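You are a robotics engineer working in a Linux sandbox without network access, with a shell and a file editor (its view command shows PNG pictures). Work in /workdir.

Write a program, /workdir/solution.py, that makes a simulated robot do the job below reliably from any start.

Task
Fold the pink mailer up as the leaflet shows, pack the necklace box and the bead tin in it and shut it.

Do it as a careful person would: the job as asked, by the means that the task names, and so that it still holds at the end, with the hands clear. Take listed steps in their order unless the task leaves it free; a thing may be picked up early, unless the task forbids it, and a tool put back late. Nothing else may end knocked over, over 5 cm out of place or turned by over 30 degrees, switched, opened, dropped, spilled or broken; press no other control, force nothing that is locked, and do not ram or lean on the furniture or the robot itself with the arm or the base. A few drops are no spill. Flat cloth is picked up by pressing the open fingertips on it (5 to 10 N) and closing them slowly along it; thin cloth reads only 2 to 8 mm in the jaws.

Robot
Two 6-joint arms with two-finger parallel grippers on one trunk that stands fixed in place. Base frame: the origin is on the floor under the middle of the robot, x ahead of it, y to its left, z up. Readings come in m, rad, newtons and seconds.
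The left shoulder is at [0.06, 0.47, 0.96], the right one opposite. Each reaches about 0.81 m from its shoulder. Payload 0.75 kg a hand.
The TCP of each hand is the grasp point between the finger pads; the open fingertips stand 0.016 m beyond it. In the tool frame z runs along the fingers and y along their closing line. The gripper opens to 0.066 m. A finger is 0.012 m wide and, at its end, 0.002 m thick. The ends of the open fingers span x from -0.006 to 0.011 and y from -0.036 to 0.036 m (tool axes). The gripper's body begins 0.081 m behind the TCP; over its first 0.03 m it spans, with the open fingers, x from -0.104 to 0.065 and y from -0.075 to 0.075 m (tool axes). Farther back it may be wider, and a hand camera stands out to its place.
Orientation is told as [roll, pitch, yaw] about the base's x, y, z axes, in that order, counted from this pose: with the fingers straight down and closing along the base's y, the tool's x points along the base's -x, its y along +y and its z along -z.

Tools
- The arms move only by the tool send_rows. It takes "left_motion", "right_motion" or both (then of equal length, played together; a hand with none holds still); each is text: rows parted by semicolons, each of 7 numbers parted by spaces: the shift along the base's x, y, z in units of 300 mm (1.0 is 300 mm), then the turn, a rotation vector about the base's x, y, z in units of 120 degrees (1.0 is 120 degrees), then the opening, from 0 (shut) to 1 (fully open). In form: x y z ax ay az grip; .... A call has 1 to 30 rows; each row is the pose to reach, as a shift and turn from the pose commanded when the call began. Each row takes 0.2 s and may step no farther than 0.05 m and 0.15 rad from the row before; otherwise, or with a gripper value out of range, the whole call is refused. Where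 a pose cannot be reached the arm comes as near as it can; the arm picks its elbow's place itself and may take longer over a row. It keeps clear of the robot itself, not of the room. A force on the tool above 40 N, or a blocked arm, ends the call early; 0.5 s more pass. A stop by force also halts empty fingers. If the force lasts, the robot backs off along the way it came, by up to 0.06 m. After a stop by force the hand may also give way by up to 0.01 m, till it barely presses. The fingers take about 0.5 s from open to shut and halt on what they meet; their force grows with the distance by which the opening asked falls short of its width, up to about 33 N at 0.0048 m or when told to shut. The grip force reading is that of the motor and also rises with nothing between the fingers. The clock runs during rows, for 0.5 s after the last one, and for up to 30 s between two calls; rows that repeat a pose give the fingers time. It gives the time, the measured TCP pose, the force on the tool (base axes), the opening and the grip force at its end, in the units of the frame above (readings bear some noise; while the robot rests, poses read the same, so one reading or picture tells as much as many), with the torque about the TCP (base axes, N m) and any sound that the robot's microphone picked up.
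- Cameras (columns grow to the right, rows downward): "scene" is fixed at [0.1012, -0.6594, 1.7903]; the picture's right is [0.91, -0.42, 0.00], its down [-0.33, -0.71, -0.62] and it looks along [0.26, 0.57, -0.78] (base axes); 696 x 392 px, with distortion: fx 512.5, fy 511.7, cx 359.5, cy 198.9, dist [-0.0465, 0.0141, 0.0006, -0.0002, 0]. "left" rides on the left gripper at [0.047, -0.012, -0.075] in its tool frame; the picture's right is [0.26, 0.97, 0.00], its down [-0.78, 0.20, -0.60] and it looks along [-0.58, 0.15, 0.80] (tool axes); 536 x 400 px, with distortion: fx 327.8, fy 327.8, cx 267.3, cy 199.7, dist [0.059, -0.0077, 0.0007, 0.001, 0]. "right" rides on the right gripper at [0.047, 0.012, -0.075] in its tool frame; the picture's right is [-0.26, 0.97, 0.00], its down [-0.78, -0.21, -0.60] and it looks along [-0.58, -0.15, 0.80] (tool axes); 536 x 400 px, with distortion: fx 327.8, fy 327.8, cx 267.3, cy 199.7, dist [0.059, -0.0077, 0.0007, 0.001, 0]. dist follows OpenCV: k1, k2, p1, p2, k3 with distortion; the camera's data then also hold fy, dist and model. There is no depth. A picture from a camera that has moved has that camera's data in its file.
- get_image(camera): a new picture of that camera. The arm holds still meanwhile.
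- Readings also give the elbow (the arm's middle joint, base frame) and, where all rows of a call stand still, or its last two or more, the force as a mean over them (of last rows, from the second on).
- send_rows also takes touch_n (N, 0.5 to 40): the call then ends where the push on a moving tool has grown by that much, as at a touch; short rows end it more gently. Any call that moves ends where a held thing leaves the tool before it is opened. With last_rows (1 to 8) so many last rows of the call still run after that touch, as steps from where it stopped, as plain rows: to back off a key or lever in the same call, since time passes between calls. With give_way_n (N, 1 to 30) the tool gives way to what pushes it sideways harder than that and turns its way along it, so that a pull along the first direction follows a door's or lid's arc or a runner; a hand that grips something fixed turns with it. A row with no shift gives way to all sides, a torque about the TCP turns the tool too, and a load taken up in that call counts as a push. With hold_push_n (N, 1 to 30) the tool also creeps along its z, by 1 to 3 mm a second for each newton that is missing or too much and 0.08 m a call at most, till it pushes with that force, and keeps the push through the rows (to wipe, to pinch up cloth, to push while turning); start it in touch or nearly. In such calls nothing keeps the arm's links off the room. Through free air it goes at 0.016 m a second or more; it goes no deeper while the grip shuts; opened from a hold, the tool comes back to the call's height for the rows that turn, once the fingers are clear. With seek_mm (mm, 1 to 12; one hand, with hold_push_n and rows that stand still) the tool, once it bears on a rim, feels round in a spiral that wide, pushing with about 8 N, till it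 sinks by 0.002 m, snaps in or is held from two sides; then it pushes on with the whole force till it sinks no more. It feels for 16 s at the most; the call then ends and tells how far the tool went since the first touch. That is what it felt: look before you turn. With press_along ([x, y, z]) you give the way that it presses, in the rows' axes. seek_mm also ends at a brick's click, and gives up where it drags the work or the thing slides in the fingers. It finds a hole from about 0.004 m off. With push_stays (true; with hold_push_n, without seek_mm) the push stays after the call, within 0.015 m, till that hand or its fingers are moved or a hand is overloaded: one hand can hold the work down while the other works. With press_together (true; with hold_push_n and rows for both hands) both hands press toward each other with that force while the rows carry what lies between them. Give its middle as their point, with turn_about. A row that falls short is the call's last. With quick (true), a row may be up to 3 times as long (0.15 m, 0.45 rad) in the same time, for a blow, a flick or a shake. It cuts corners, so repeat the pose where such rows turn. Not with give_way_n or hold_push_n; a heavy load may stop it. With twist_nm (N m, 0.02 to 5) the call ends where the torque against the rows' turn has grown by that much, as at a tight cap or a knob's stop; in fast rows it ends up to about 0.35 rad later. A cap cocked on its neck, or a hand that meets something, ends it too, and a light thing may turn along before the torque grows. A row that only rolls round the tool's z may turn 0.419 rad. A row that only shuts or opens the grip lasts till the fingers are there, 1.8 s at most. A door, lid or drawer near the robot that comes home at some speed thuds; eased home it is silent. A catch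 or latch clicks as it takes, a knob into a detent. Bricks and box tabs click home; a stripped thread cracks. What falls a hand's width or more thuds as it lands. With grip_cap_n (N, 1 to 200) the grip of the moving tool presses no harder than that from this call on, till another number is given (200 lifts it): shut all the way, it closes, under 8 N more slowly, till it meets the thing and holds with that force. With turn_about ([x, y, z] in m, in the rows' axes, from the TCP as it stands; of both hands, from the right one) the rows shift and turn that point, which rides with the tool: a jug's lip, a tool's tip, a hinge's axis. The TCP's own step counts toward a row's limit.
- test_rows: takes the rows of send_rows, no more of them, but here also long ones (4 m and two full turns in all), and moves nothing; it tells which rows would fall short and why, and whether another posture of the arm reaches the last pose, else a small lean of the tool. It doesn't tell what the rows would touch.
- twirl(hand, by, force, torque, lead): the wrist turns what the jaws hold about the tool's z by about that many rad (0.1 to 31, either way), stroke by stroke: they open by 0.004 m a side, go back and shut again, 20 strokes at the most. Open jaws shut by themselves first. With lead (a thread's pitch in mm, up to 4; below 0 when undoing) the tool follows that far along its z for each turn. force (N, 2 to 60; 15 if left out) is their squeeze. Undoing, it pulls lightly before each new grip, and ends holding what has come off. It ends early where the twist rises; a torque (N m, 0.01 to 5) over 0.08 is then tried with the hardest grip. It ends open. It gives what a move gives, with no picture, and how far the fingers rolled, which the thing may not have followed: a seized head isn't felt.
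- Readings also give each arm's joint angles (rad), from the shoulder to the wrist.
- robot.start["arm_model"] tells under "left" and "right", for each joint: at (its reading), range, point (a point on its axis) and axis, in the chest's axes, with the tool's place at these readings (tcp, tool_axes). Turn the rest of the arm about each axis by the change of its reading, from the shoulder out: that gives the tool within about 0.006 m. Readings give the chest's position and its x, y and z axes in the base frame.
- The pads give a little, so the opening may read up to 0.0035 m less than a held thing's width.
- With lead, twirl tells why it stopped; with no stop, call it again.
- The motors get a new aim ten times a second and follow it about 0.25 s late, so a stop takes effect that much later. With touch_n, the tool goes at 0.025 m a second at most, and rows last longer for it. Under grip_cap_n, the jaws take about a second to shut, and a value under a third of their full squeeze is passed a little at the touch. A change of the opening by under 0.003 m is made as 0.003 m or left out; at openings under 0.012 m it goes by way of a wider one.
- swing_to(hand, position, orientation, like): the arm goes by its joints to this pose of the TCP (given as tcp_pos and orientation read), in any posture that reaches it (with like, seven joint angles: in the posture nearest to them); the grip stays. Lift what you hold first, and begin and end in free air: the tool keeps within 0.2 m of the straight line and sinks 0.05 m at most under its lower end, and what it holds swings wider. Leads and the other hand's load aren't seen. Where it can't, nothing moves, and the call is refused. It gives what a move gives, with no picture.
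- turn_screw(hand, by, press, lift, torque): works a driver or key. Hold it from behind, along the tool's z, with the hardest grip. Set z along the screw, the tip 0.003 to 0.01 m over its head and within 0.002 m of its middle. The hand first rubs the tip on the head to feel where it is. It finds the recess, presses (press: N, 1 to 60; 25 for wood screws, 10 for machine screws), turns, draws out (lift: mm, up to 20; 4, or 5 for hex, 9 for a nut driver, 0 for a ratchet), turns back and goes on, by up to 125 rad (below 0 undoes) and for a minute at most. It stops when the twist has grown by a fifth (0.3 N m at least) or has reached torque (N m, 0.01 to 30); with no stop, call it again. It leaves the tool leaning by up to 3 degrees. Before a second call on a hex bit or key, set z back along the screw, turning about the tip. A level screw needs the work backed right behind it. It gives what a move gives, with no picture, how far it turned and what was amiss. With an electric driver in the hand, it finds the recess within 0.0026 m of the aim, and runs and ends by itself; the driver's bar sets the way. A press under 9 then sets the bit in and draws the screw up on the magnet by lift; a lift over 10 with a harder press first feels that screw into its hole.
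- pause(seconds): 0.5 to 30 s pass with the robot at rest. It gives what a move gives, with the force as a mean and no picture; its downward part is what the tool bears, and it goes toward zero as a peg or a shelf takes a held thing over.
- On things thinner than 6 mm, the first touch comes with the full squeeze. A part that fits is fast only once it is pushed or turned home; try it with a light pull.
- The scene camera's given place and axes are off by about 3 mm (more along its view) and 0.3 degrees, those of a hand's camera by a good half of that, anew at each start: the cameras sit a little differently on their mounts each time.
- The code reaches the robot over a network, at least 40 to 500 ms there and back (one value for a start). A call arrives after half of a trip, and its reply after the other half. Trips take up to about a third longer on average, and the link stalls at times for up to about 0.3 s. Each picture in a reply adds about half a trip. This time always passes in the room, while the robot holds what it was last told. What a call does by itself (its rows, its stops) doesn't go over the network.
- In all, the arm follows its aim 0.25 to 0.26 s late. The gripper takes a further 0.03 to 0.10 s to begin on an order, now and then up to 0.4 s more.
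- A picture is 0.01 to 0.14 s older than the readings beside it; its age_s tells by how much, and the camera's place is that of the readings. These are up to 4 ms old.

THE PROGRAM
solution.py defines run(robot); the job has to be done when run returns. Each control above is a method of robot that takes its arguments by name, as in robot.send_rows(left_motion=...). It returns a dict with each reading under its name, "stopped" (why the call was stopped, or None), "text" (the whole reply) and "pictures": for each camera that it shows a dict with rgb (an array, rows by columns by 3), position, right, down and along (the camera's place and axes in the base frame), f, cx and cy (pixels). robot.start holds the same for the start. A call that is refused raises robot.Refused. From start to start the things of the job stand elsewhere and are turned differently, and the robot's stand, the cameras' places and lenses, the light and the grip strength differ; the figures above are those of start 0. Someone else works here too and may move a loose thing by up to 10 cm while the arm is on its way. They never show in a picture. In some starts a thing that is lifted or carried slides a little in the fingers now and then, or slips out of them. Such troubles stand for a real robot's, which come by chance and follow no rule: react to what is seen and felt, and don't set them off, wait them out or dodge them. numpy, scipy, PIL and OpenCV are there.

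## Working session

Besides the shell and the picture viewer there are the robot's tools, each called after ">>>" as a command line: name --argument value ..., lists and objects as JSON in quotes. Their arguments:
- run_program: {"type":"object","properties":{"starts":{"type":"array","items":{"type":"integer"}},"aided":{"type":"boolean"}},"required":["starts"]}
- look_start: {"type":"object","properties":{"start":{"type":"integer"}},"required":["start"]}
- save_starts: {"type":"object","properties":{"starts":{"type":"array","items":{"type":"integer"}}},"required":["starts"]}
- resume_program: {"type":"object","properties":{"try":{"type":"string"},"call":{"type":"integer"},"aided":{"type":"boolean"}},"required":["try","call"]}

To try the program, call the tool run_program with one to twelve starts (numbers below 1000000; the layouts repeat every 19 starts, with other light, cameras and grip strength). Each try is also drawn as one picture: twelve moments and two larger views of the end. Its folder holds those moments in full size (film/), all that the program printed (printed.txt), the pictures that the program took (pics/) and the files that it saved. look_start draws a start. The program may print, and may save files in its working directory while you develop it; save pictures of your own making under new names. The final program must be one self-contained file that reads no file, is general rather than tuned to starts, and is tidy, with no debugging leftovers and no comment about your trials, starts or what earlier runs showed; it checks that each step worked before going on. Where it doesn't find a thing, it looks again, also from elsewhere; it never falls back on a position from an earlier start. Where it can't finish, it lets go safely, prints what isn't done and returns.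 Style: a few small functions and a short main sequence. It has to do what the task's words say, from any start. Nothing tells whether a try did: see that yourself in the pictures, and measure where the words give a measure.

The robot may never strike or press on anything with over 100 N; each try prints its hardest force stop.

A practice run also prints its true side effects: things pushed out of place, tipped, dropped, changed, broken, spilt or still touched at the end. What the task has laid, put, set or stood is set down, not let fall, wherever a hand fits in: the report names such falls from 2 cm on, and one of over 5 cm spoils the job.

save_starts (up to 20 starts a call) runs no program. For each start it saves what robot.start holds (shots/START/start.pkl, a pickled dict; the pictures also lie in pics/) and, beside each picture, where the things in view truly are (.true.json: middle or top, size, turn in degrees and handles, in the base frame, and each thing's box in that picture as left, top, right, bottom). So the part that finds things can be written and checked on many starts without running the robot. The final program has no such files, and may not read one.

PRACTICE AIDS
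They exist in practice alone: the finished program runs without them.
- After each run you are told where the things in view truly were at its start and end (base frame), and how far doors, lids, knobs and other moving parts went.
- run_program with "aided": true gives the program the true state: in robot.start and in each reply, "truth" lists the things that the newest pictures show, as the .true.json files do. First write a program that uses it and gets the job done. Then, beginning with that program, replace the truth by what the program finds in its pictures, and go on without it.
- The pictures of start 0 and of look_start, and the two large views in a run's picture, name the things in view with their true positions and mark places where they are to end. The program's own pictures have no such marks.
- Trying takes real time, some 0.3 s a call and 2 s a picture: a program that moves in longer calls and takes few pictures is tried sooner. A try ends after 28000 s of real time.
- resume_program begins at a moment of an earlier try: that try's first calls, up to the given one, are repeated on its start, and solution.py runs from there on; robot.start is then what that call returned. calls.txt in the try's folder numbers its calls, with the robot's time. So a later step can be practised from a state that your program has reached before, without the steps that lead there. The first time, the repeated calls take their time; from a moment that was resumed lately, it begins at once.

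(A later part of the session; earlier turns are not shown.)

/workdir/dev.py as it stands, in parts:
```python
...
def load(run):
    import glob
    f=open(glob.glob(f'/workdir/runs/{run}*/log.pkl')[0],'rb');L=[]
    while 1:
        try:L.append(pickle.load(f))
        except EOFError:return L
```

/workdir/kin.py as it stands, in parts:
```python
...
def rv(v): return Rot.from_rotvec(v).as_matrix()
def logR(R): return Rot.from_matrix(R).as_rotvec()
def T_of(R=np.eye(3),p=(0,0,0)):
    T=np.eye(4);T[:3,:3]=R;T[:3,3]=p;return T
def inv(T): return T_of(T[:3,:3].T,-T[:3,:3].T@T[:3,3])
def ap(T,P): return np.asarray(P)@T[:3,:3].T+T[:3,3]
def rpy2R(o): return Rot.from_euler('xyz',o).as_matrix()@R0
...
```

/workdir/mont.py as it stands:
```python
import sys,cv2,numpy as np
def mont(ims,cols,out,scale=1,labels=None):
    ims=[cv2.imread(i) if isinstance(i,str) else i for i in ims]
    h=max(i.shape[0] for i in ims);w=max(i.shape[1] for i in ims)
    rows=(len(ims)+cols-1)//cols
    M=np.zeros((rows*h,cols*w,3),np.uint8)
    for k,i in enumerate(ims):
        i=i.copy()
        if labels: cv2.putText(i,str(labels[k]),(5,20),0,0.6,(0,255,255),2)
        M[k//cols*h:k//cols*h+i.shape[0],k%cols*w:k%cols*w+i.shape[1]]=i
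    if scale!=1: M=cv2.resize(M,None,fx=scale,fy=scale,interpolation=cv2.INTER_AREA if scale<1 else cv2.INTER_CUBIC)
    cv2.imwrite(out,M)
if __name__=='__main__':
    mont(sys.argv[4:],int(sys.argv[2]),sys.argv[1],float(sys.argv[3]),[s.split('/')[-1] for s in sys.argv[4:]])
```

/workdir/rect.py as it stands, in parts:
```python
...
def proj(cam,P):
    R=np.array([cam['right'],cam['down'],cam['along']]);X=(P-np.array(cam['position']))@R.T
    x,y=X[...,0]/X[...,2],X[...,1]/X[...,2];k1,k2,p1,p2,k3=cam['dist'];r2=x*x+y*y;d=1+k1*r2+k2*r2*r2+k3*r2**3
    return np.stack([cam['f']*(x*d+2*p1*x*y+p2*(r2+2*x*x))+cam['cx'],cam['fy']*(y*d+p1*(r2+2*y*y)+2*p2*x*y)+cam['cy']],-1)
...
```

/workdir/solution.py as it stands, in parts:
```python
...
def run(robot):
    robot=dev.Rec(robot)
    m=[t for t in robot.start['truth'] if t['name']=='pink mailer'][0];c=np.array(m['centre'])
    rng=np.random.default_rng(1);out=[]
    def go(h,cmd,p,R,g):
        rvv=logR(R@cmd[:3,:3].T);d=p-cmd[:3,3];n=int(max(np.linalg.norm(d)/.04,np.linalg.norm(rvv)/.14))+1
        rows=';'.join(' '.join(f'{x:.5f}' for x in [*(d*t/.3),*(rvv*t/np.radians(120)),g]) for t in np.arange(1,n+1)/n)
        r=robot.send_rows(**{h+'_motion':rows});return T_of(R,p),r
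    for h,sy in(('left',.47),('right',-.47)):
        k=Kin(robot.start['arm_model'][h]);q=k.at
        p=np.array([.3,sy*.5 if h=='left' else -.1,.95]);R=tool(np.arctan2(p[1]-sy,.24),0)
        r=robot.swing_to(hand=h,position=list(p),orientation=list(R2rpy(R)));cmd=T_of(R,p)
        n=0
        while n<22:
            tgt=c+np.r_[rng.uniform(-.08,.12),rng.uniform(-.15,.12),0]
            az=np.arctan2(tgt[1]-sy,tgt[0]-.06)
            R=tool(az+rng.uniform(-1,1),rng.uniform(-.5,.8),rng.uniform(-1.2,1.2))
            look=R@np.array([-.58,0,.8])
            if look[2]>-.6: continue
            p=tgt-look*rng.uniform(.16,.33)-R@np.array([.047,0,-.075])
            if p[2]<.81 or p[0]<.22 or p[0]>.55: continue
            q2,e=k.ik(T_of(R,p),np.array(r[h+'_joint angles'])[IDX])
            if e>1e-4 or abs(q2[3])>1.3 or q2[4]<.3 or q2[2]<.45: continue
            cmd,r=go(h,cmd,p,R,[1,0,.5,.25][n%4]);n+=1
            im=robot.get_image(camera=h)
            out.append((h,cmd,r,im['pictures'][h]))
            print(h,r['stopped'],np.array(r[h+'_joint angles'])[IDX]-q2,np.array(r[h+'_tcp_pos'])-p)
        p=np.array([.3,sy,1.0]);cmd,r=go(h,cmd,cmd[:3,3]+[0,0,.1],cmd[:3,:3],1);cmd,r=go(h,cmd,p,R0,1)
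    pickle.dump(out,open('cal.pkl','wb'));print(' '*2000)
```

View /workdir/v/a.png

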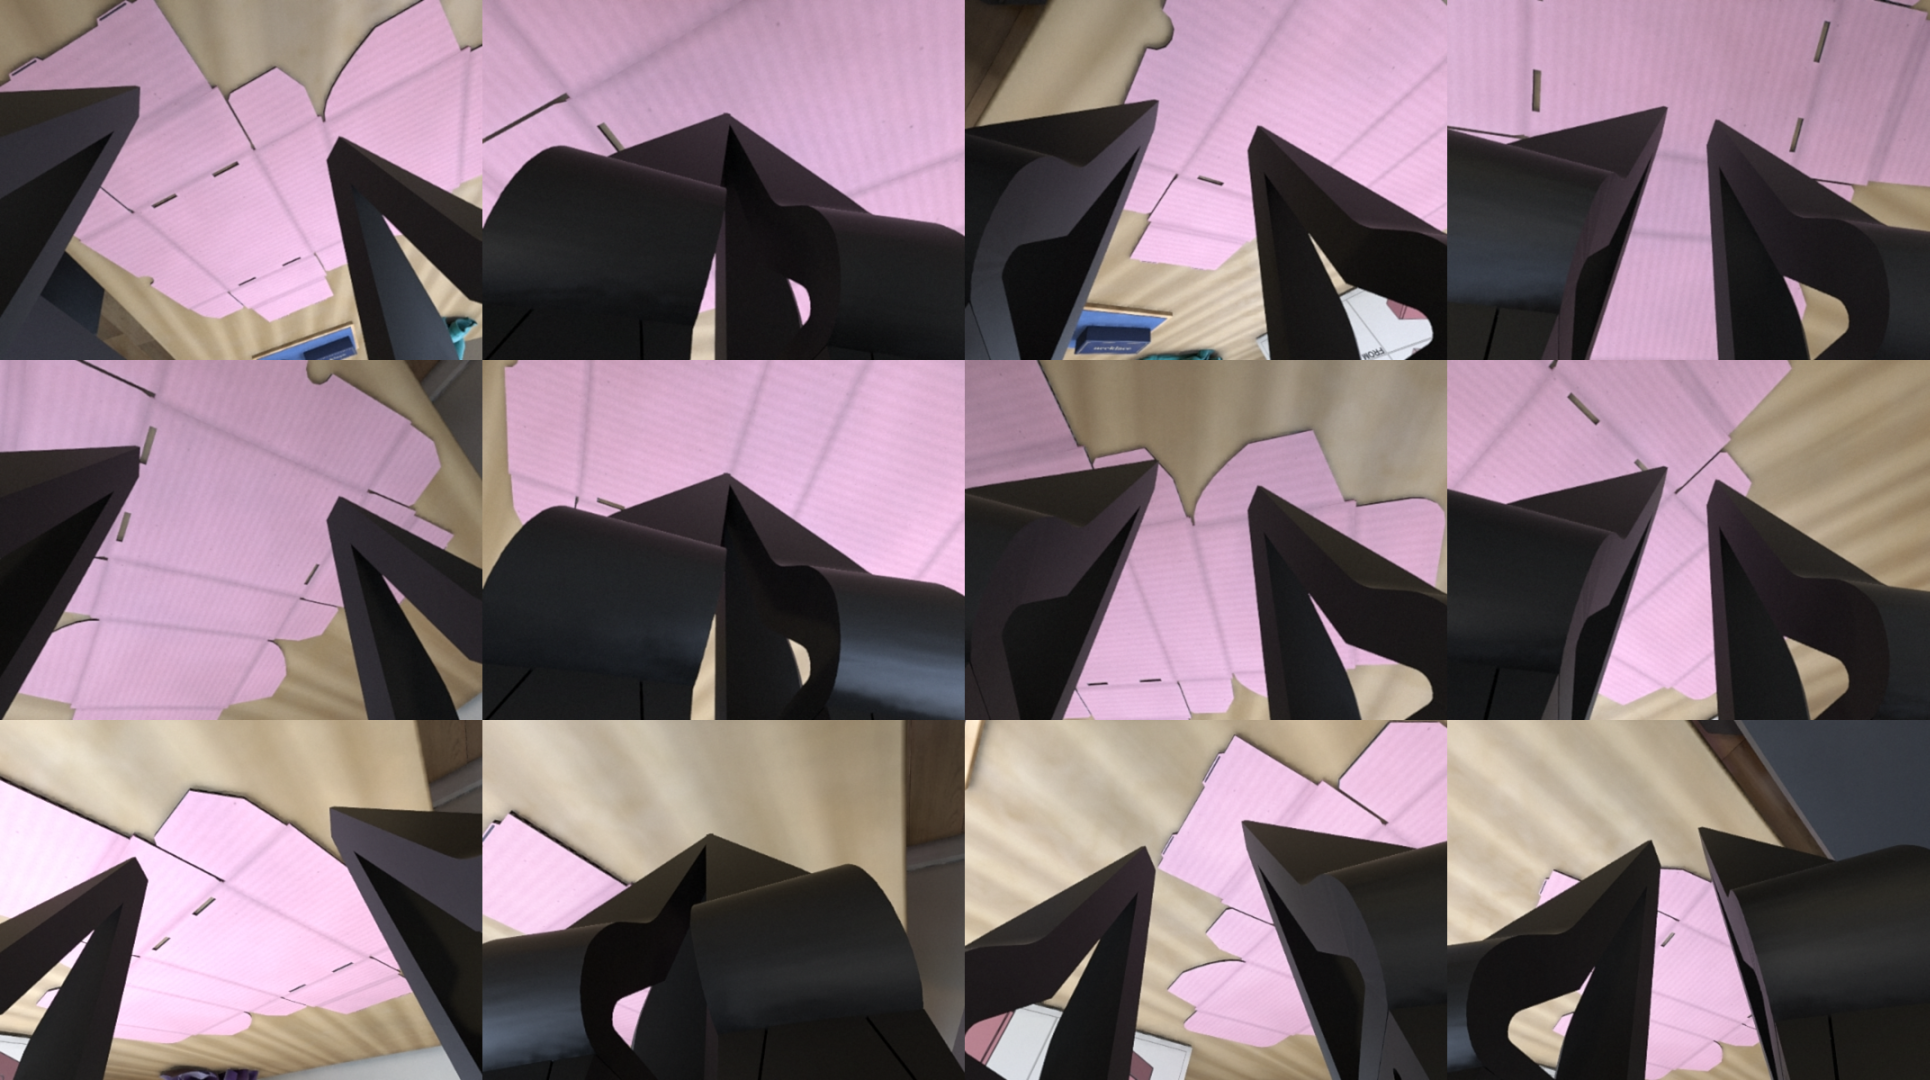

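```bash
cd /workdir; python3 - <<'E'
import pickle,cv2,numpy as np
from mont import *
o=pickle.load(open('runs/003_start0/cal.pkl','rb'))
ims=[]
for k in (0,2,3,1):
    A=np.median([x[3]['rgb'][...,::-1] for x in o[k:22:4]],0)
    print(k,[x[2]['left_finger_gap'] for x in o[k:22:4]])
    im=(255*(A/255)**.5).astype('u1');im=cv2.resize(im,None,fx=1.8,fy=1.8,interpolation=cv2.INTER_CUBIC)
    for t in range(0,536,50): cv2.line(im,(int(t*1.8),0),(int(t*1.8),720),(0,255,0),1);cv2.putText(im,str(t),(int(t*1.8),12),0,.45,0)
    for t in range(0,400,50): cv2.line(im,(0,int(t*1.8)),(965,int(t*1.8)),(0,255,0),1);cv2.putText(im,str(t),(0,int(t*1.8)),0,.45,(0,0,255))
    ims.append(im)
mont(ims,2,'v/a.png')
from kin import *
for h,cmd,r,c in (o[0],o[1],o[22],o[23]):
    T=T_of(rpy2R(r[h+'_orientation']),r[h+'_tcp_pos']);C=T_of(np.array([c['right'],c['down'],c['along']]).T,c['position'])
    print((inv(T)@C)[:3])
E
```

```text
0 [0.0661, 0.0661, 0.0661, 0.0661, 0.0661, 0.0661]
2 [0.0331, 0.0331, 0.0331, 0.0331, 0.0331]
3 [0.016, 0.016, 0.016, 0.016, 0.016]
1 [0.0, 0.0, 0.0, 0.0, 0.0, 0.0]
[[ 0.2497 -0.7757 -0.5796  0.0463]
 [ 0.9683  0.2002  0.1492 -0.012 ]
 [ 0.0002 -0.5985  0.8011 -0.0759]]
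[[ 0.2589 -0.7748 -0.5767  0.0468]
 [ 0.9659  0.2083  0.1537 -0.014 ]
 [ 0.001  -0.5969  0.8023 -0.0764]]
[[-0.2545 -0.7739 -0.5799  0.0466]
 [ 0.967  -0.2034 -0.153   0.0134]
 [ 0.0004 -0.5997  0.8001 -0.0752]]
[[-0.2552 -0.7767 -0.5758  0.0478]
 [ 0.9669 -0.2046 -0.1525  0.0134]
 [ 0.0007 -0.5956  0.8033 -0.0762]]
```

View /workdir/v/a.png

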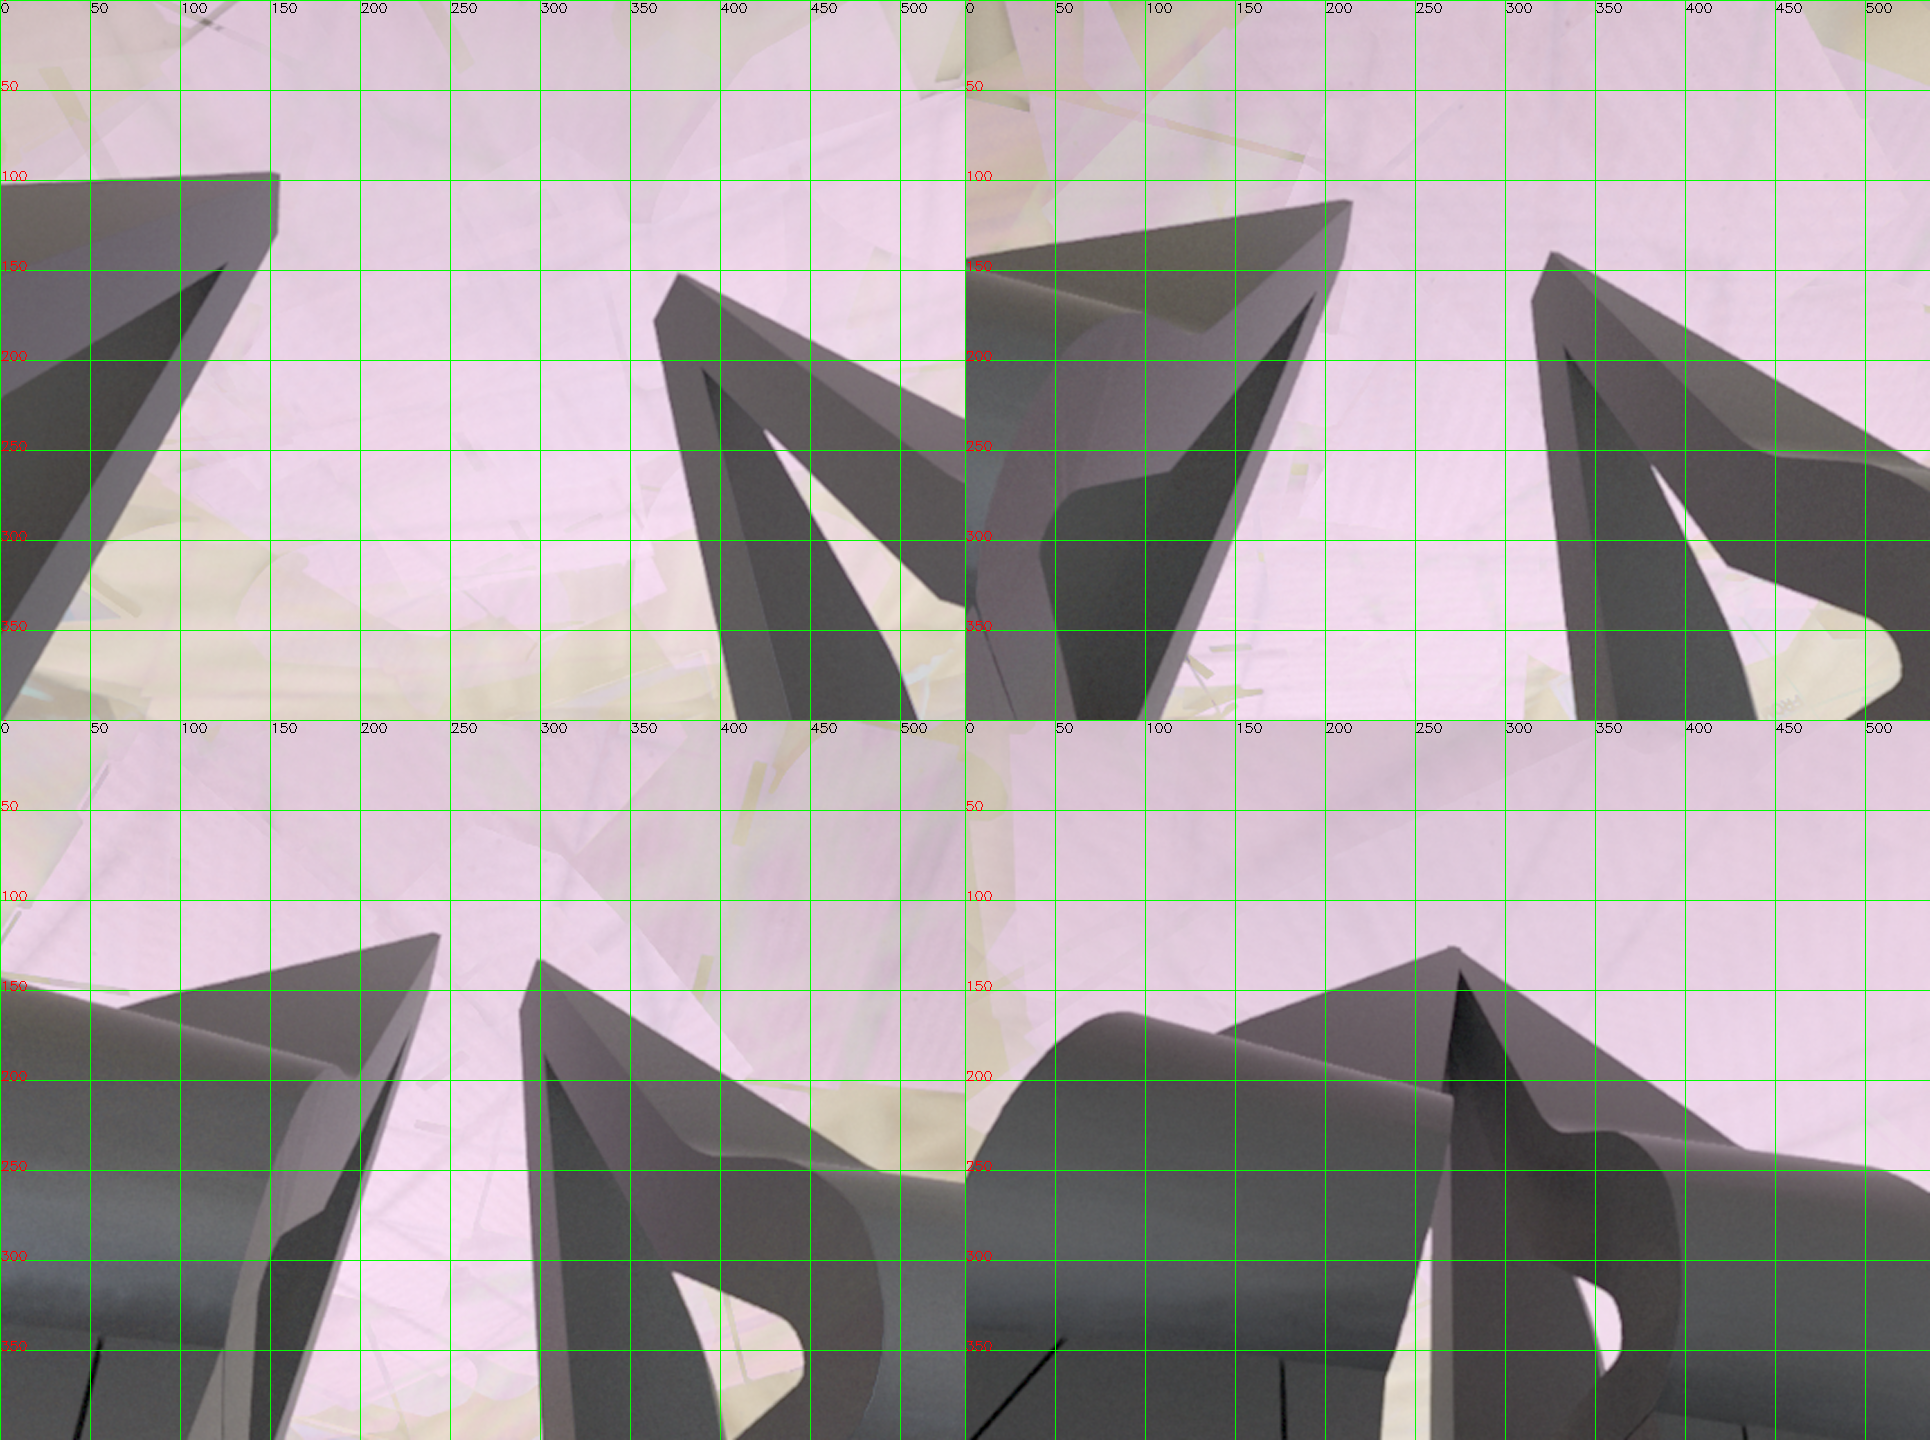

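```bash
cd /workdir; python3 - <<'E'
import pickle,cv2,numpy as np
from kin import *
from rect import proj
from scipy.optimize import least_squares
d=pickle.load(open('shots/0/start.pkl','rb'))
for s in range(4):
  dd=pickle.load(open(f'shots/{s}/start.pkl','rb'))
  for h in('left','right'):
    c=dd['pictures'][h];T=T_of(rpy2R(dd[h+'_orientation']),dd[h+'_tcp_pos']);C=T_of(np.array([c['right'],c['down'],c['along']]).T,c['position'])
    print(h,(inv(T)@C)[:3].T.ravel(),c['f'],c['cx'],c['cy'],c['dist'])
c=dict(d['pictures']['left']);T=T_of(rpy2R(d['left_orientation']),d['left_tcp_pos']);C=inv(T)@T_of(np.array([c['right'],c['down'],c['along']]).T,c['position'])
c.update(right=C[:3,0],down=C[:3,1],along=C[:3,2],position=C[:3,3])
def tri(name,obs):
    f=lambda x:np.concatenate([proj(c,np.array([x[0],s*(x[1]+g/2)+x[3],x[2]])/1e3)-p for s,g,p in obs]+[[x[3]*.01]])
    r=least_squares(f,[0,0,0,0]);print(name,r.x,np.abs(r.fun).max())
tri('tipfront',[(-1,66.1,(155,97)),(-1,33.1,(215,112)),(-1,16,(244,119)),(1,66.1,(376,152)),(1,33.1,(325,139.5)),(1,16,(298,133))])
tri('tipback',[(-1,66.1,(154,130)),(-1,33.1,(210,143)),(1,66.1,(363,178)),(1,33.1,(314,167)),(1,16,(288,161))])
tri('V',[(-1,66.1,(126,146)),(-1,33.1,(195,162)),(1,66.1,(390,204)),(1,33.1,(332,191)),(1,16,(302,185))])
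tri('bend',[(-1,33.1,(132,185)),(-1,16,(196,199)),(1,33.1,(440,252)),(1,16,(388,241)),(1,0,(329,228))])
tri('ringout',[(-1,0,(85,162)),(1,0,(500,247))])
tri('ringin',[(-1,0,(270,208)),(1,0,(360,228)),(-1,16,(185,192)),(1,16,(435,243)),(-1,33.1,(95,173))])
tri('innerbend',[(-1,33.1,(113,262)),(-1,16,(180,272)),(1,33.1,(423,315)),(1,16,(373,307)),(1,66.1,(522,333))])
def line(name,obs,z):
    # line x=a+b*z, y=c+d*z
    def f(x):
        r=[]
        for s,g,p in obs:
            zz=np.array([10,-30.]);q=proj({**c,'dist':[0]*5},np.stack([x[0]+x[1]*zz,s*(x[2]+x[3]*zz+g/2),zz],1)/1e3)
            u=cv2.undistortPoints(np.array([[p]],float),np.array([[c['f'],0,c['cx']],[0,c['f'],c['cy']],[0,0,1]]),c['dist']).ravel()*c['f']+[c['cx'],c['cy']]
            t=q[1]-q[0];t/=np.linalg.norm(t);r.append(t[0]*(u-q[0])[1]-t[1]*(u-q[0])[0])
        return r
    r=least_squares(f,z);print(name,r.x,np.abs(r.fun).max())
line('outer front',[(-1,66.1,(152,96)),(-1,66.1,(0,102)),(-1,33.1,(211,111)),(-1,33.1,(0,143)),(-1,16,(66,160)),(-1,0,(138,174)),(1,66.1,(379,152)),(1,66.1,(536,233)),(1,33.1,(329,140)),(1,33.1,(536,255)),(1,16,(488,250)),(1,0,(432,238))],[8,-.2,4,-.2])
line('inner back',[(-1,66.1,(154,130)),(-1,66.1,(1,399)),(-1,33.1,(210,143)),(-1,33.1,(97,399)),(-1,16,(152,399)),(1,66.1,(363,178)),(1,66.1,(409,399)),(1,33.1,(339,399)),(1,16,(301,399))],[-8,.2,0,0])
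E
```

```text
left [ 0.2556  0.9668  0.0008 -0.7756  0.2056 -0.5968 -0.5771  0.152   0.8024  0.0474 -0.013  -0.0762] 327.8 267.3 199.7 [ 0.059  -0.0077  0.0007  0.001   0.    ]
right [-0.255   0.967   0.001  -0.7757 -0.204  -0.5973 -0.5772 -0.153   0.8021  0.0482  0.0121 -0.0761] 327.8 267.3 199.7 [ 0.059  -0.0077  0.0007  0.001   0.    ]
left [ 0.2553  0.9668 -0.002  -0.7768  0.2038 -0.5959 -0.5757  0.1537  0.8031  0.0482 -0.0127 -0.0765] 327.8 267.3 199.7 [ 0.059  -0.0077  0.0007  0.001   0.    ]
right [-0.2561  0.9667 -0.0012 -0.7768 -0.2065 -0.5949 -0.5752 -0.1515  0.8038  0.0481  0.0136 -0.0762] 327.8 267.3 199.7 [ 0.059  -0.0077  0.0007  0.001   0.    ]
left [ 0.2549  0.9669 -0.0014 -0.775   0.2035 -0.5983 -0.5783  0.1537  0.8012  0.0468 -0.0116 -0.0765] 327.8 267.3 199.7 [ 0.059  -0.0077  0.0007  0.001   0.    ]
right [-0.2554  0.9668 -0.0024 -0.7745 -0.206  -0.5981 -0.5788 -0.1509  0.8014  0.0456  0.0126 -0.0761] 327.8 267.3 199.7 [ 0.059  -0.0077  0.0007  0.001   0.    ]
left [ 0.2557  0.9667  0.0025 -0.7753  0.2066 -0.5969 -0.5776  0.1508  0.8023  0.0457 -0.0119 -0.0765] 327.8 267.3 199.7 [ 0.059  -0.0077  0.0007  0.001   0.    ]
right [-0.2561  0.9666  0.0014 -0.7748 -0.2044 -0.5983 -0.578  -0.1542  0.8012  0.0456  0.0115 -0.076 ] 327.8 267.3 199.7 [ 0.059  -0.0077  0.0007  0.001   0.    ]
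tipfront [ 8.7683  0.1815 13.9304 -1.64  ] 0.44822450115471213
tipback [-0.7694 -0.0607 13.188  -1.5658] 0.5098201937664157
V [ 2.9377  1.6825 -4.7711 -1.6458] 0.823777171333802
bend [ 20.2797   5.306  -41.9453  -1.9044] 2.935646428942789
ringout [ 21.5701  29.5385 -40.2485   0.0062] 1.7481624849831974
ringin [ 27.8441   5.0049 -50.5245  -2.6859] 3.327328868906136
innerbend [ 10.3739   6.3635 -45.8038  -1.409 ] 1.3888545006595905
outer front [10.4978 -0.2159 11.092  -0.3793] 6.6364816477529445
inner back [-12.7683   0.4203   4.5802  -0.1178] 8.169430832315804
```

```bash
cd /workdir
cat > card.py <<'E'
from kin import *
import cv2
TH=0.0028
def sym(half): return half+[(u,-v) for u,v in half[::-1]]
def mir(P,su=1,sv=1): return [(u*su,v*sv) for u,v in P]
EAR=[(63.5,95),(63.5,152),(107,152),(122,128),(122,95)]
WING=[(125,86.7),(127,99),(133,110),(143,120),(158,131),(178,141),(217,141),(236,86.7)]
INNER=[(58,168.2),(55,229),(44,229),(43,232),(22,232),(21,229),(-21,229),(-22,232),(-43,232),(-44,229),(-55,229),(-58,168.2)]
# name: parent, hinge point (u,v), outward direction, outline
PAN={'base':(None,(0,0),(1,0),sym([(61.5,98.4)])+sym([(-61.5,-98.4)])),
 'front':('base',(-61.5,0),(-1,0),sym([(-61.5,95),(-124,95),(-124,11),(-117,8),(-113.5,3)])),
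 'back':('base',(61.5,0),(1,0),sym([(61.5,95),(124.3,95)])),
 'lid':('back',(124.3,0),(1,0),sym([(124.3,86.7),(244,86.7)])),
 'tuck':('lid',(244,0),(1,0),sym([(244,83),(281,82),(291,79),(298,72),(301,62)]))}
for s,n in((1,'L'),(-1,'R')):
    PAN['fear'+n]=('front',(0,95*s),(0,s),mir(EAR,-1,s))
    PAN['bear'+n]=('back',(0,95*s),(0,s),mir(EAR,1,s))
    PAN['outer'+n]=('base',(0,98.4*s),(0,s),mir([(61.5,98.4),(61.5,161.3),(-61.5,161.3),(-61.5,98.4)],1,s))
    PAN['top'+n]=('outer'+n,(0,161.3*s),(0,s),mir([(59,161.3),(59,168.2),(-59,168.2),(-59,161.3)],1,s))
    PAN['inner'+n]=('top'+n,(0,168.2*s),(0,s),mir(INNER,1,s))
    PAN['wing'+n]=('lid',(0,86.7*s),(0,s),mir(WING,1,s))
NAMES=list(PAN)
SLOTS=[[(u0,s*88.8),(u1,s*88.8),(u1,s*93.8),(u0,s*93.8)] for s in(1,-1) for u0,u1 in((20,45),(-45,-20))]
def frames(ang):
    F={}
    for n,(par,h,d,_) in PAN.items():
        if par is None: F[n]=np.eye(4);continue
        R=rv(np.array([d[1],-d[0],0.])*ang.get(n,0));p=np.array([*h,0])/1e3
        F[n]=F[par]@T_of(R,p-R@p)
    return F
def P3(poly,z=0): return np.c_[np.array(poly,float)/1e3,np.full(len(poly),z)]
def camT(c):
    u,_,vt=np.linalg.svd(np.array([c['right'],c['down'],c['along']]).T);return T_of(u@vt,c['position'])
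def pix(c,X):
    z=np.maximum(X[...,2],1e-3);x,y=X[...,0]/z,X[...,1]/z;k1,k2,p1,p2,k3=c['dist'];r2=np.minimum(x*x+y*y,2);d=1+k1*r2+k2*r2*r2+k3*r2**3
    return np.stack([c['f']*(x*d+2*p1*x*y+p2*(r2+2*x*x))+c['cx'],c['fy']*(y*d+p1*(r2+2*y*y)+2*p2*x*y)+c['cy']],-1)
def draw(c,CM,ang,scale=2,col=(0,255,0)):
    im=cv2.resize(c['rgb'][...,::-1].copy(),None,fx=scale,fy=scale,interpolation=cv2.INTER_CUBIC);F=frames(ang)
    for n,poly in [(n,PAN[n][3]) for n in PAN]+[('base',s) for s in SLOTS]:
        P=P3(poly,TH/2);P=np.concatenate([np.linspace(a,b,8) for a,b in zip(P,np.roll(P,-1,0))])
        X=ap(CM@F[n],P);p=(pix(c,X)+.5)*scale-.5
        for a,b,z in zip(p,p[1:],X[:,2]):
            if z>.02 and np.abs(a).max()<3000 and np.abs(b).max()<3000: cv2.line(im,tuple((a*16).astype(int).tolist()),tuple((b*16).astype(int).tolist()),col,1,cv2.LINE_AA,4)
    return im
E
cat > flatfit.py <<'E'
from card import *
from scipy.ndimage import map_coordinates,gaussian_filter
def outline_pts(step=4):
    S=4;M=np.zeros((500*S,500*S),'u1');o=np.array([150,250])
    for n in PAN: cv2.fillPoly(M,[((np.array(PAN[n][3])+o)*S*16).astype('i4')],255,shift=4)
    for s in SLOTS: cv2.fillPoly(M,[((np.array(s)+o)*S*16).astype('i4')],0,shift=4)
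    P=[];N=[];I=[]
    for k,poly in enumerate([PAN[n][3] for n in PAN]+SLOTS):
        poly=np.array(poly,float)
        for e,(a,b) in enumerate(zip(poly,np.roll(poly,-1,0))):
            L=np.linalg.norm(b-a);n=max(1,int(L/step));nn=np.array([b[1]-a[1],a[0]-b[0]])/L
            for t in (np.arange(n)+.5)/n:
                p=a+t*(b-a);g=lambda q:M[int((q[1]+o[1])*S),int((q[0]+o[0])*S)]>0
                for sg in(1,-1):
                    if g(p-sg*nn*1.5) and not g(p+sg*nn*1.5) and not g(p+sg*nn*3.5): P.append(p);N.append(sg*nn);I.append((k,e))
    return P3(P,TH/2),np.c_[np.array(N),np.zeros(len(N))],np.array(I)
OP,ON,OI=outline_pts()
def pinkness(rgb):
    f=gaussian_filter(rgb.astype('f4'),(.7,.7,0));return f[...,2]*1.0-f[...,1]*.85+f[...,0]*.2
def finger_mask(c,gap,TC):
    m=np.zeros(c['rgb'].shape[:2],'u1')
    for s in(1,-1):
        for pts in ([(11,-2,16),(11,4,16),(-3,-2,16),(-3,4,16),(23,3,-42),(23,31,-42),(-27,0,-42),(-27,31,-42)],[(23,3,-38),(23,32,-38),(31,3,-52),(31,32,-52),(-27,0,-42),(-27,31,-42),(-30,3,-75),(10,3,-70),(10,32,-65)]):
            P=np.array(pts,float);P[:,1]=s*(P[:,1]+gap*500);p=pix({**c,'dist':[0]*5},ap(inv(TC),P/1e3))
            cv2.fillConvexPoly(m,cv2.convexHull(np.clip(p,-5000,5000).astype('i4')),1)
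    return cv2.dilate(m,np.ones((9,9),'u1'))>0
def fit(c,CM,mask,ranges=(45,30,20,12,8,5,3,3)):
    I=pinkness(c['rgb']);H,W=I.shape
    for rg in ranges:
        X=ap(CM,OP);p=pix(c,X);t=pix(c,ap(CM,OP+.001*np.cross(ON,[0,0,1])))-p;n=np.c_[t[:,1],-t[:,0]];n/=np.linalg.norm(n,axis=1)[:,None]+1e-9
        n*=np.sign(((pix(c,ap(CM,OP+.001*ON))-p)*n).sum(1))[:,None]
        s=np.arange(-rg-2,rg+2.1,.5);q=p[:,None]+n[:,None]*s[None,:,None]
        v=map_coordinates(I,[q[...,1],q[...,0]],order=1,mode='nearest');bad=map_coordinates(mask.astype('u1'),[q[...,1],q[...,0]],order=0,cval=1)>0
        g=v[:,:-4]-v[:,4:];g[bad[:,:-4]|bad[:,4:]]=0;s=s[2:-2]
        k=(g*(1-.3*np.abs(s)/rg)).argmax(1);k=np.clip(k,1,len(s)-2);i=np.arange(len(k));a,b,cc=g[i,k-1],g[i,k],g[i,k+1]
        d=s[k]+.5*np.clip((a-cc)/(2*(a-2*b+cc)-1e-6),-1,1);ok=(b>14)&(X[:,2]>.03)&~bad[:,bad.shape[1]//2]
        if ok.sum()<20: return CM,None
        J=np.stack([((pix(c,X+(np.eye(3)[j]*1e-5 if j<3 else np.cross(np.eye(3)[j-3]*1e-5,X)))-p)*n).sum(1)/1e-5 for j in range(6)],1)[ok];d=d[ok];x=np.zeros(6)
        for sc in (rg/2,rg/3,rg/4,rg/5,rg/5):
            w=1/(1+((d-J@x)/sc)**2)**2;A=J.T@(J*w[:,None])/sc**2
            x=np.linalg.solve(A+np.diag([1/.002**2]*3+[1/.02**2]*3),J.T@(w*d)/sc**2)
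        CM=T_of(rv(x[3:]),x[:3])@CM
    r=d-J@x
    return CM,dict(n=int((np.abs(r)<1).sum()),tot=int(ok.sum()),r=r,ok=ok,sd=np.sqrt(np.diag(np.linalg.inv(A+1e-6*np.eye(6)))),scale=((pix(c,ap(CM,OP+.001*ON))-p)*n).sum(1)[ok])
if __name__=='__main__':
    import pickle,dev,sys
    from mont import mont
    res=[];ims=[]
    for run in sys.argv[1:]:
        o=pickle.load(open(f'runs/{run}/cal.pkl','rb'));st=dev.load(run)[0][2]
        m=st['truth'][0];M=T_of(rv([0,0,np.radians(m['yaw']+90)]),[*m['centre'][:2],.7414])
        for h,cmd,r,c in o:
            TC=inv(T_of(rpy2R(st[h+'_orientation']),st[h+'_tcp_pos']))@camT(st['pictures'][h])
            mask=finger_mask(c,r[h+'_finger_gap'],TC);CM,info=fit(c,inv(camT(c))@M,mask)
            Tr=camT(c)@inv(TC);Tt=M@inv(CM)@inv(TC)
            if info and info['n']>60: print(h,info['n'],info['tot'],(Tt[:3,3]-Tr[:3,3]).round(4)*1e3,np.degrees(logR(Tt[:3,:3]@Tr[:3,:3].T)).round(1),(info['sd'][:3]*1e3).round(1));res.append((run,h,cmd,r,Tr,Tt,info))
            im=draw(c,CM,{},1);im[mask]//=2;ims.append(im)
    mont(ims[:8]+ims[22:26],4,'v/a.png',.9);pickle.dump(res,open('res.pkl','wb'))
E
python3 flatfit.py 003_start0 003_start10
```

```text
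left 226 281 [ 0.2 -1.4 -4.5] [ 3.4 -2.7 -7.7] [0.2 0.2 0.1]
left 105 141 [ 3.2 -0.8 -6.5] [ 0.  -3.3 -6. ] [1.  1.1 0.5]
left 97 130 [-0.9 -1.5 -3.9] [ 2.2 -3.  -7. ] [0.5 0.3 0.2]
left 67 94 [ 0.9 -4.5 -6.4] [ 1.8 -2.8 -6.5] [1.1 1.3 0.3]
left 72 84 [ 6.   2.9 -6.7] [ 0.  -1.8 -7.4] [1.1 1.4 0.5]
left 84 124 [-0.5 -3.8 -5.5] [ 0.7 -3.5 -6.5] [1.1 0.8 0.4]
left 96 124 [ 0.1 -4.4 -2.6] [ 0.8 -2.9 -7.1] [1.  0.4 0.4]
left 65 72 [ 2.  -1.8 -6.2] [ 1.3 -3.4 -7.1] [1.7 0.7 0.4]
left 189 205 [-0.9 -3.3 -4.2] [-0.3 -3.9 -8.5] [0.4 0.3 0.5]
right 193 219 [-5.6 11.2  1.8] [ 3.  -0.6 -1.6] [0.2 0.2 0.3]
right 143 186 [-3.7  9.4  0.3] [ 2.9 -1.2 -1.6] [0.4 0.3 0.3]
right 68 86 [-4.8 11.3 -1.4] [ 2.2 -0.7 -1.8] [0.8 1.3 0.8]
right 82 107 [-5.8  8.5  0.6] [ 2.7 -1.3 -1.5] [0.5 0.2 0.3]
right 69 80 [-5.4 10.8 -0.6] [ 3.  -0.1 -1.2] [1.  1.  0.7]
right 229 263 [-6.1  6.3  1.9] [ 2.7 -1.5 -1.7] [0.2 0.3 0.5]
right 75 95 [-2.5  8.   6.3] [ 3.  -0.1 -2.1] [0.8 0.5 0.4]
right 217 247 [-6.8 12.8  1.2] [ 3.  -0.3 -1.6] [0.2 0.3 0.5]
right 104 129 [-0.9 10.6  2.9] [ 1.6 -0.6 -2.7] [0.6 1.1 0.4]
right 119 134 [-5.9 10.8  2. ] [ 3.  -0.6 -1.3] [0.4 0.2 0.1]
right 90 109 [-3.   8.6 -1. ] [ 3.9 -0.3 -1.3] [1.  0.2 0.2]
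right 164 192 [-4.9 11.6  3. ] [ 3.3 -0.2 -1.5] [0.4 0.5 0.3]
right 90 107 [-2.   6.5 -0.8] [ 3.8 -0.4 -1.6] [0.9 0.7 1.1]
right 155 169 [-5.3  6.8 -0.4] [ 3.  -1.6 -1.7] [0.3 0.2 0.2]
right 84 112 [-6.   8.1  1.6] [ 2.9 -1.  -1.8] [0.3 0.1 0.2]
right 199 232 [-7.4 12.  -1.8] [ 2.9 -0.7 -1.1] [0.3 0.3 0.3]
right 73 90 [-1.3  9.1  5.6] [ 3.5  1.6 -1.2] [1.4 1.5 1.1]
left 243 288 [ 1.8 -0.  -3.4] [-2.4  2.3  6.8] [0.3 0.2 0.1]
left 62 82 [-1.9  0.9  0.9] [1.2 1.8 5. ] [0.8 1.7 0.4]
left 73 97 [ 0.2  3.  -1.1] [1.5 2.1 5.5] [1.  1.  0.3]
left 101 128 [-2.5  4.2 -2.5] [-0.6  1.4  5.8] [0.8 0.7 0.2]
left 99 123 [ 0.7  1.8 -0.1] [0.9 1.5 6.4] [0.5 0.9 0.2]
left 70 106 [3.6 4.7 1.7] [-1.2  3.6  6.7] [0.6 0.9 0.4]
left 64 68 [-3.7  3.1  1.7] [ 1.7 -0.3  5.4] [0.7 2.8 1.1]
left 101 139 [-0.1  3.7 -1.6] [-0.1  0.7  6. ] [0.8 0.4 0.3]
left 97 127 [ 1.4  7.1 -1.9] [-0.2  2.1  6.4] [0.5 0.4 0.2]
left 66 71 [ 4.2  5.1 -2. ] [-1.2  2.8  6.7] [1.4 1.4 0.3]
left 149 190 [-0.1  1.7 -1.4] [0.3 1.6 6.2] [0.7 0.6 0.1]
right 224 254 [ 4.3 -5.1  0.8] [ 0.1  2.3 -5.4] [0.2 0.2 0.2]
right 92 130 [ 2.4 -5.  -3.9] [ 1.2  2.9 -4.2] [0.7 0.6 0.4]
right 65 75 [ 0.9 -3.4 -0.8] [ 0.7  2.5 -5. ] [1.  0.8 0.7]
right 63 95 [ 4.8 -6.5  0.3] [ 1.3  3.1 -4.8] [1.  1.5 0.8]
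right 79 90 [ 2.6 -3.4  2. ] [-0.2  2.3 -4.8] [0.8 0.3 0.3]
right 66 76 [ 1.2 -3.4  3.1] [-0.4  1.9 -4.3] [0.7 0.3 0.2]
right 125 157 [ 1.  -4.3 -0.3] [ 0.8  2.9 -3.8] [0.7 0.5 0.4]
right 70 100 [ 4.4 -5.5  1. ] [ 0.4  3.  -3.9] [0.5 0.3 0.2]
right 77 90 [ 1.2 -2.9 -1.1] [ 0.6  2.1 -5. ] [0.4 0.3 0.2]
right 102 133 [ 3.8 -3.   2.9] [-0.6  2.6 -4.7] [1.  0.8 0.4]
right 81 131 [ 0.  -3.3  1.8] [ 0.1  2.3 -4.9] [0.2 0.3 0.3]
right 97 107 [ 0.1 -2.7  0.8] [ 1.   2.8 -4.6] [0.3 0.2 0.2]
right 198 240 [ 0.6 -2.4 -1.2] [ 1.1  2.5 -5.1] [0.3 0.3 0.8]
```

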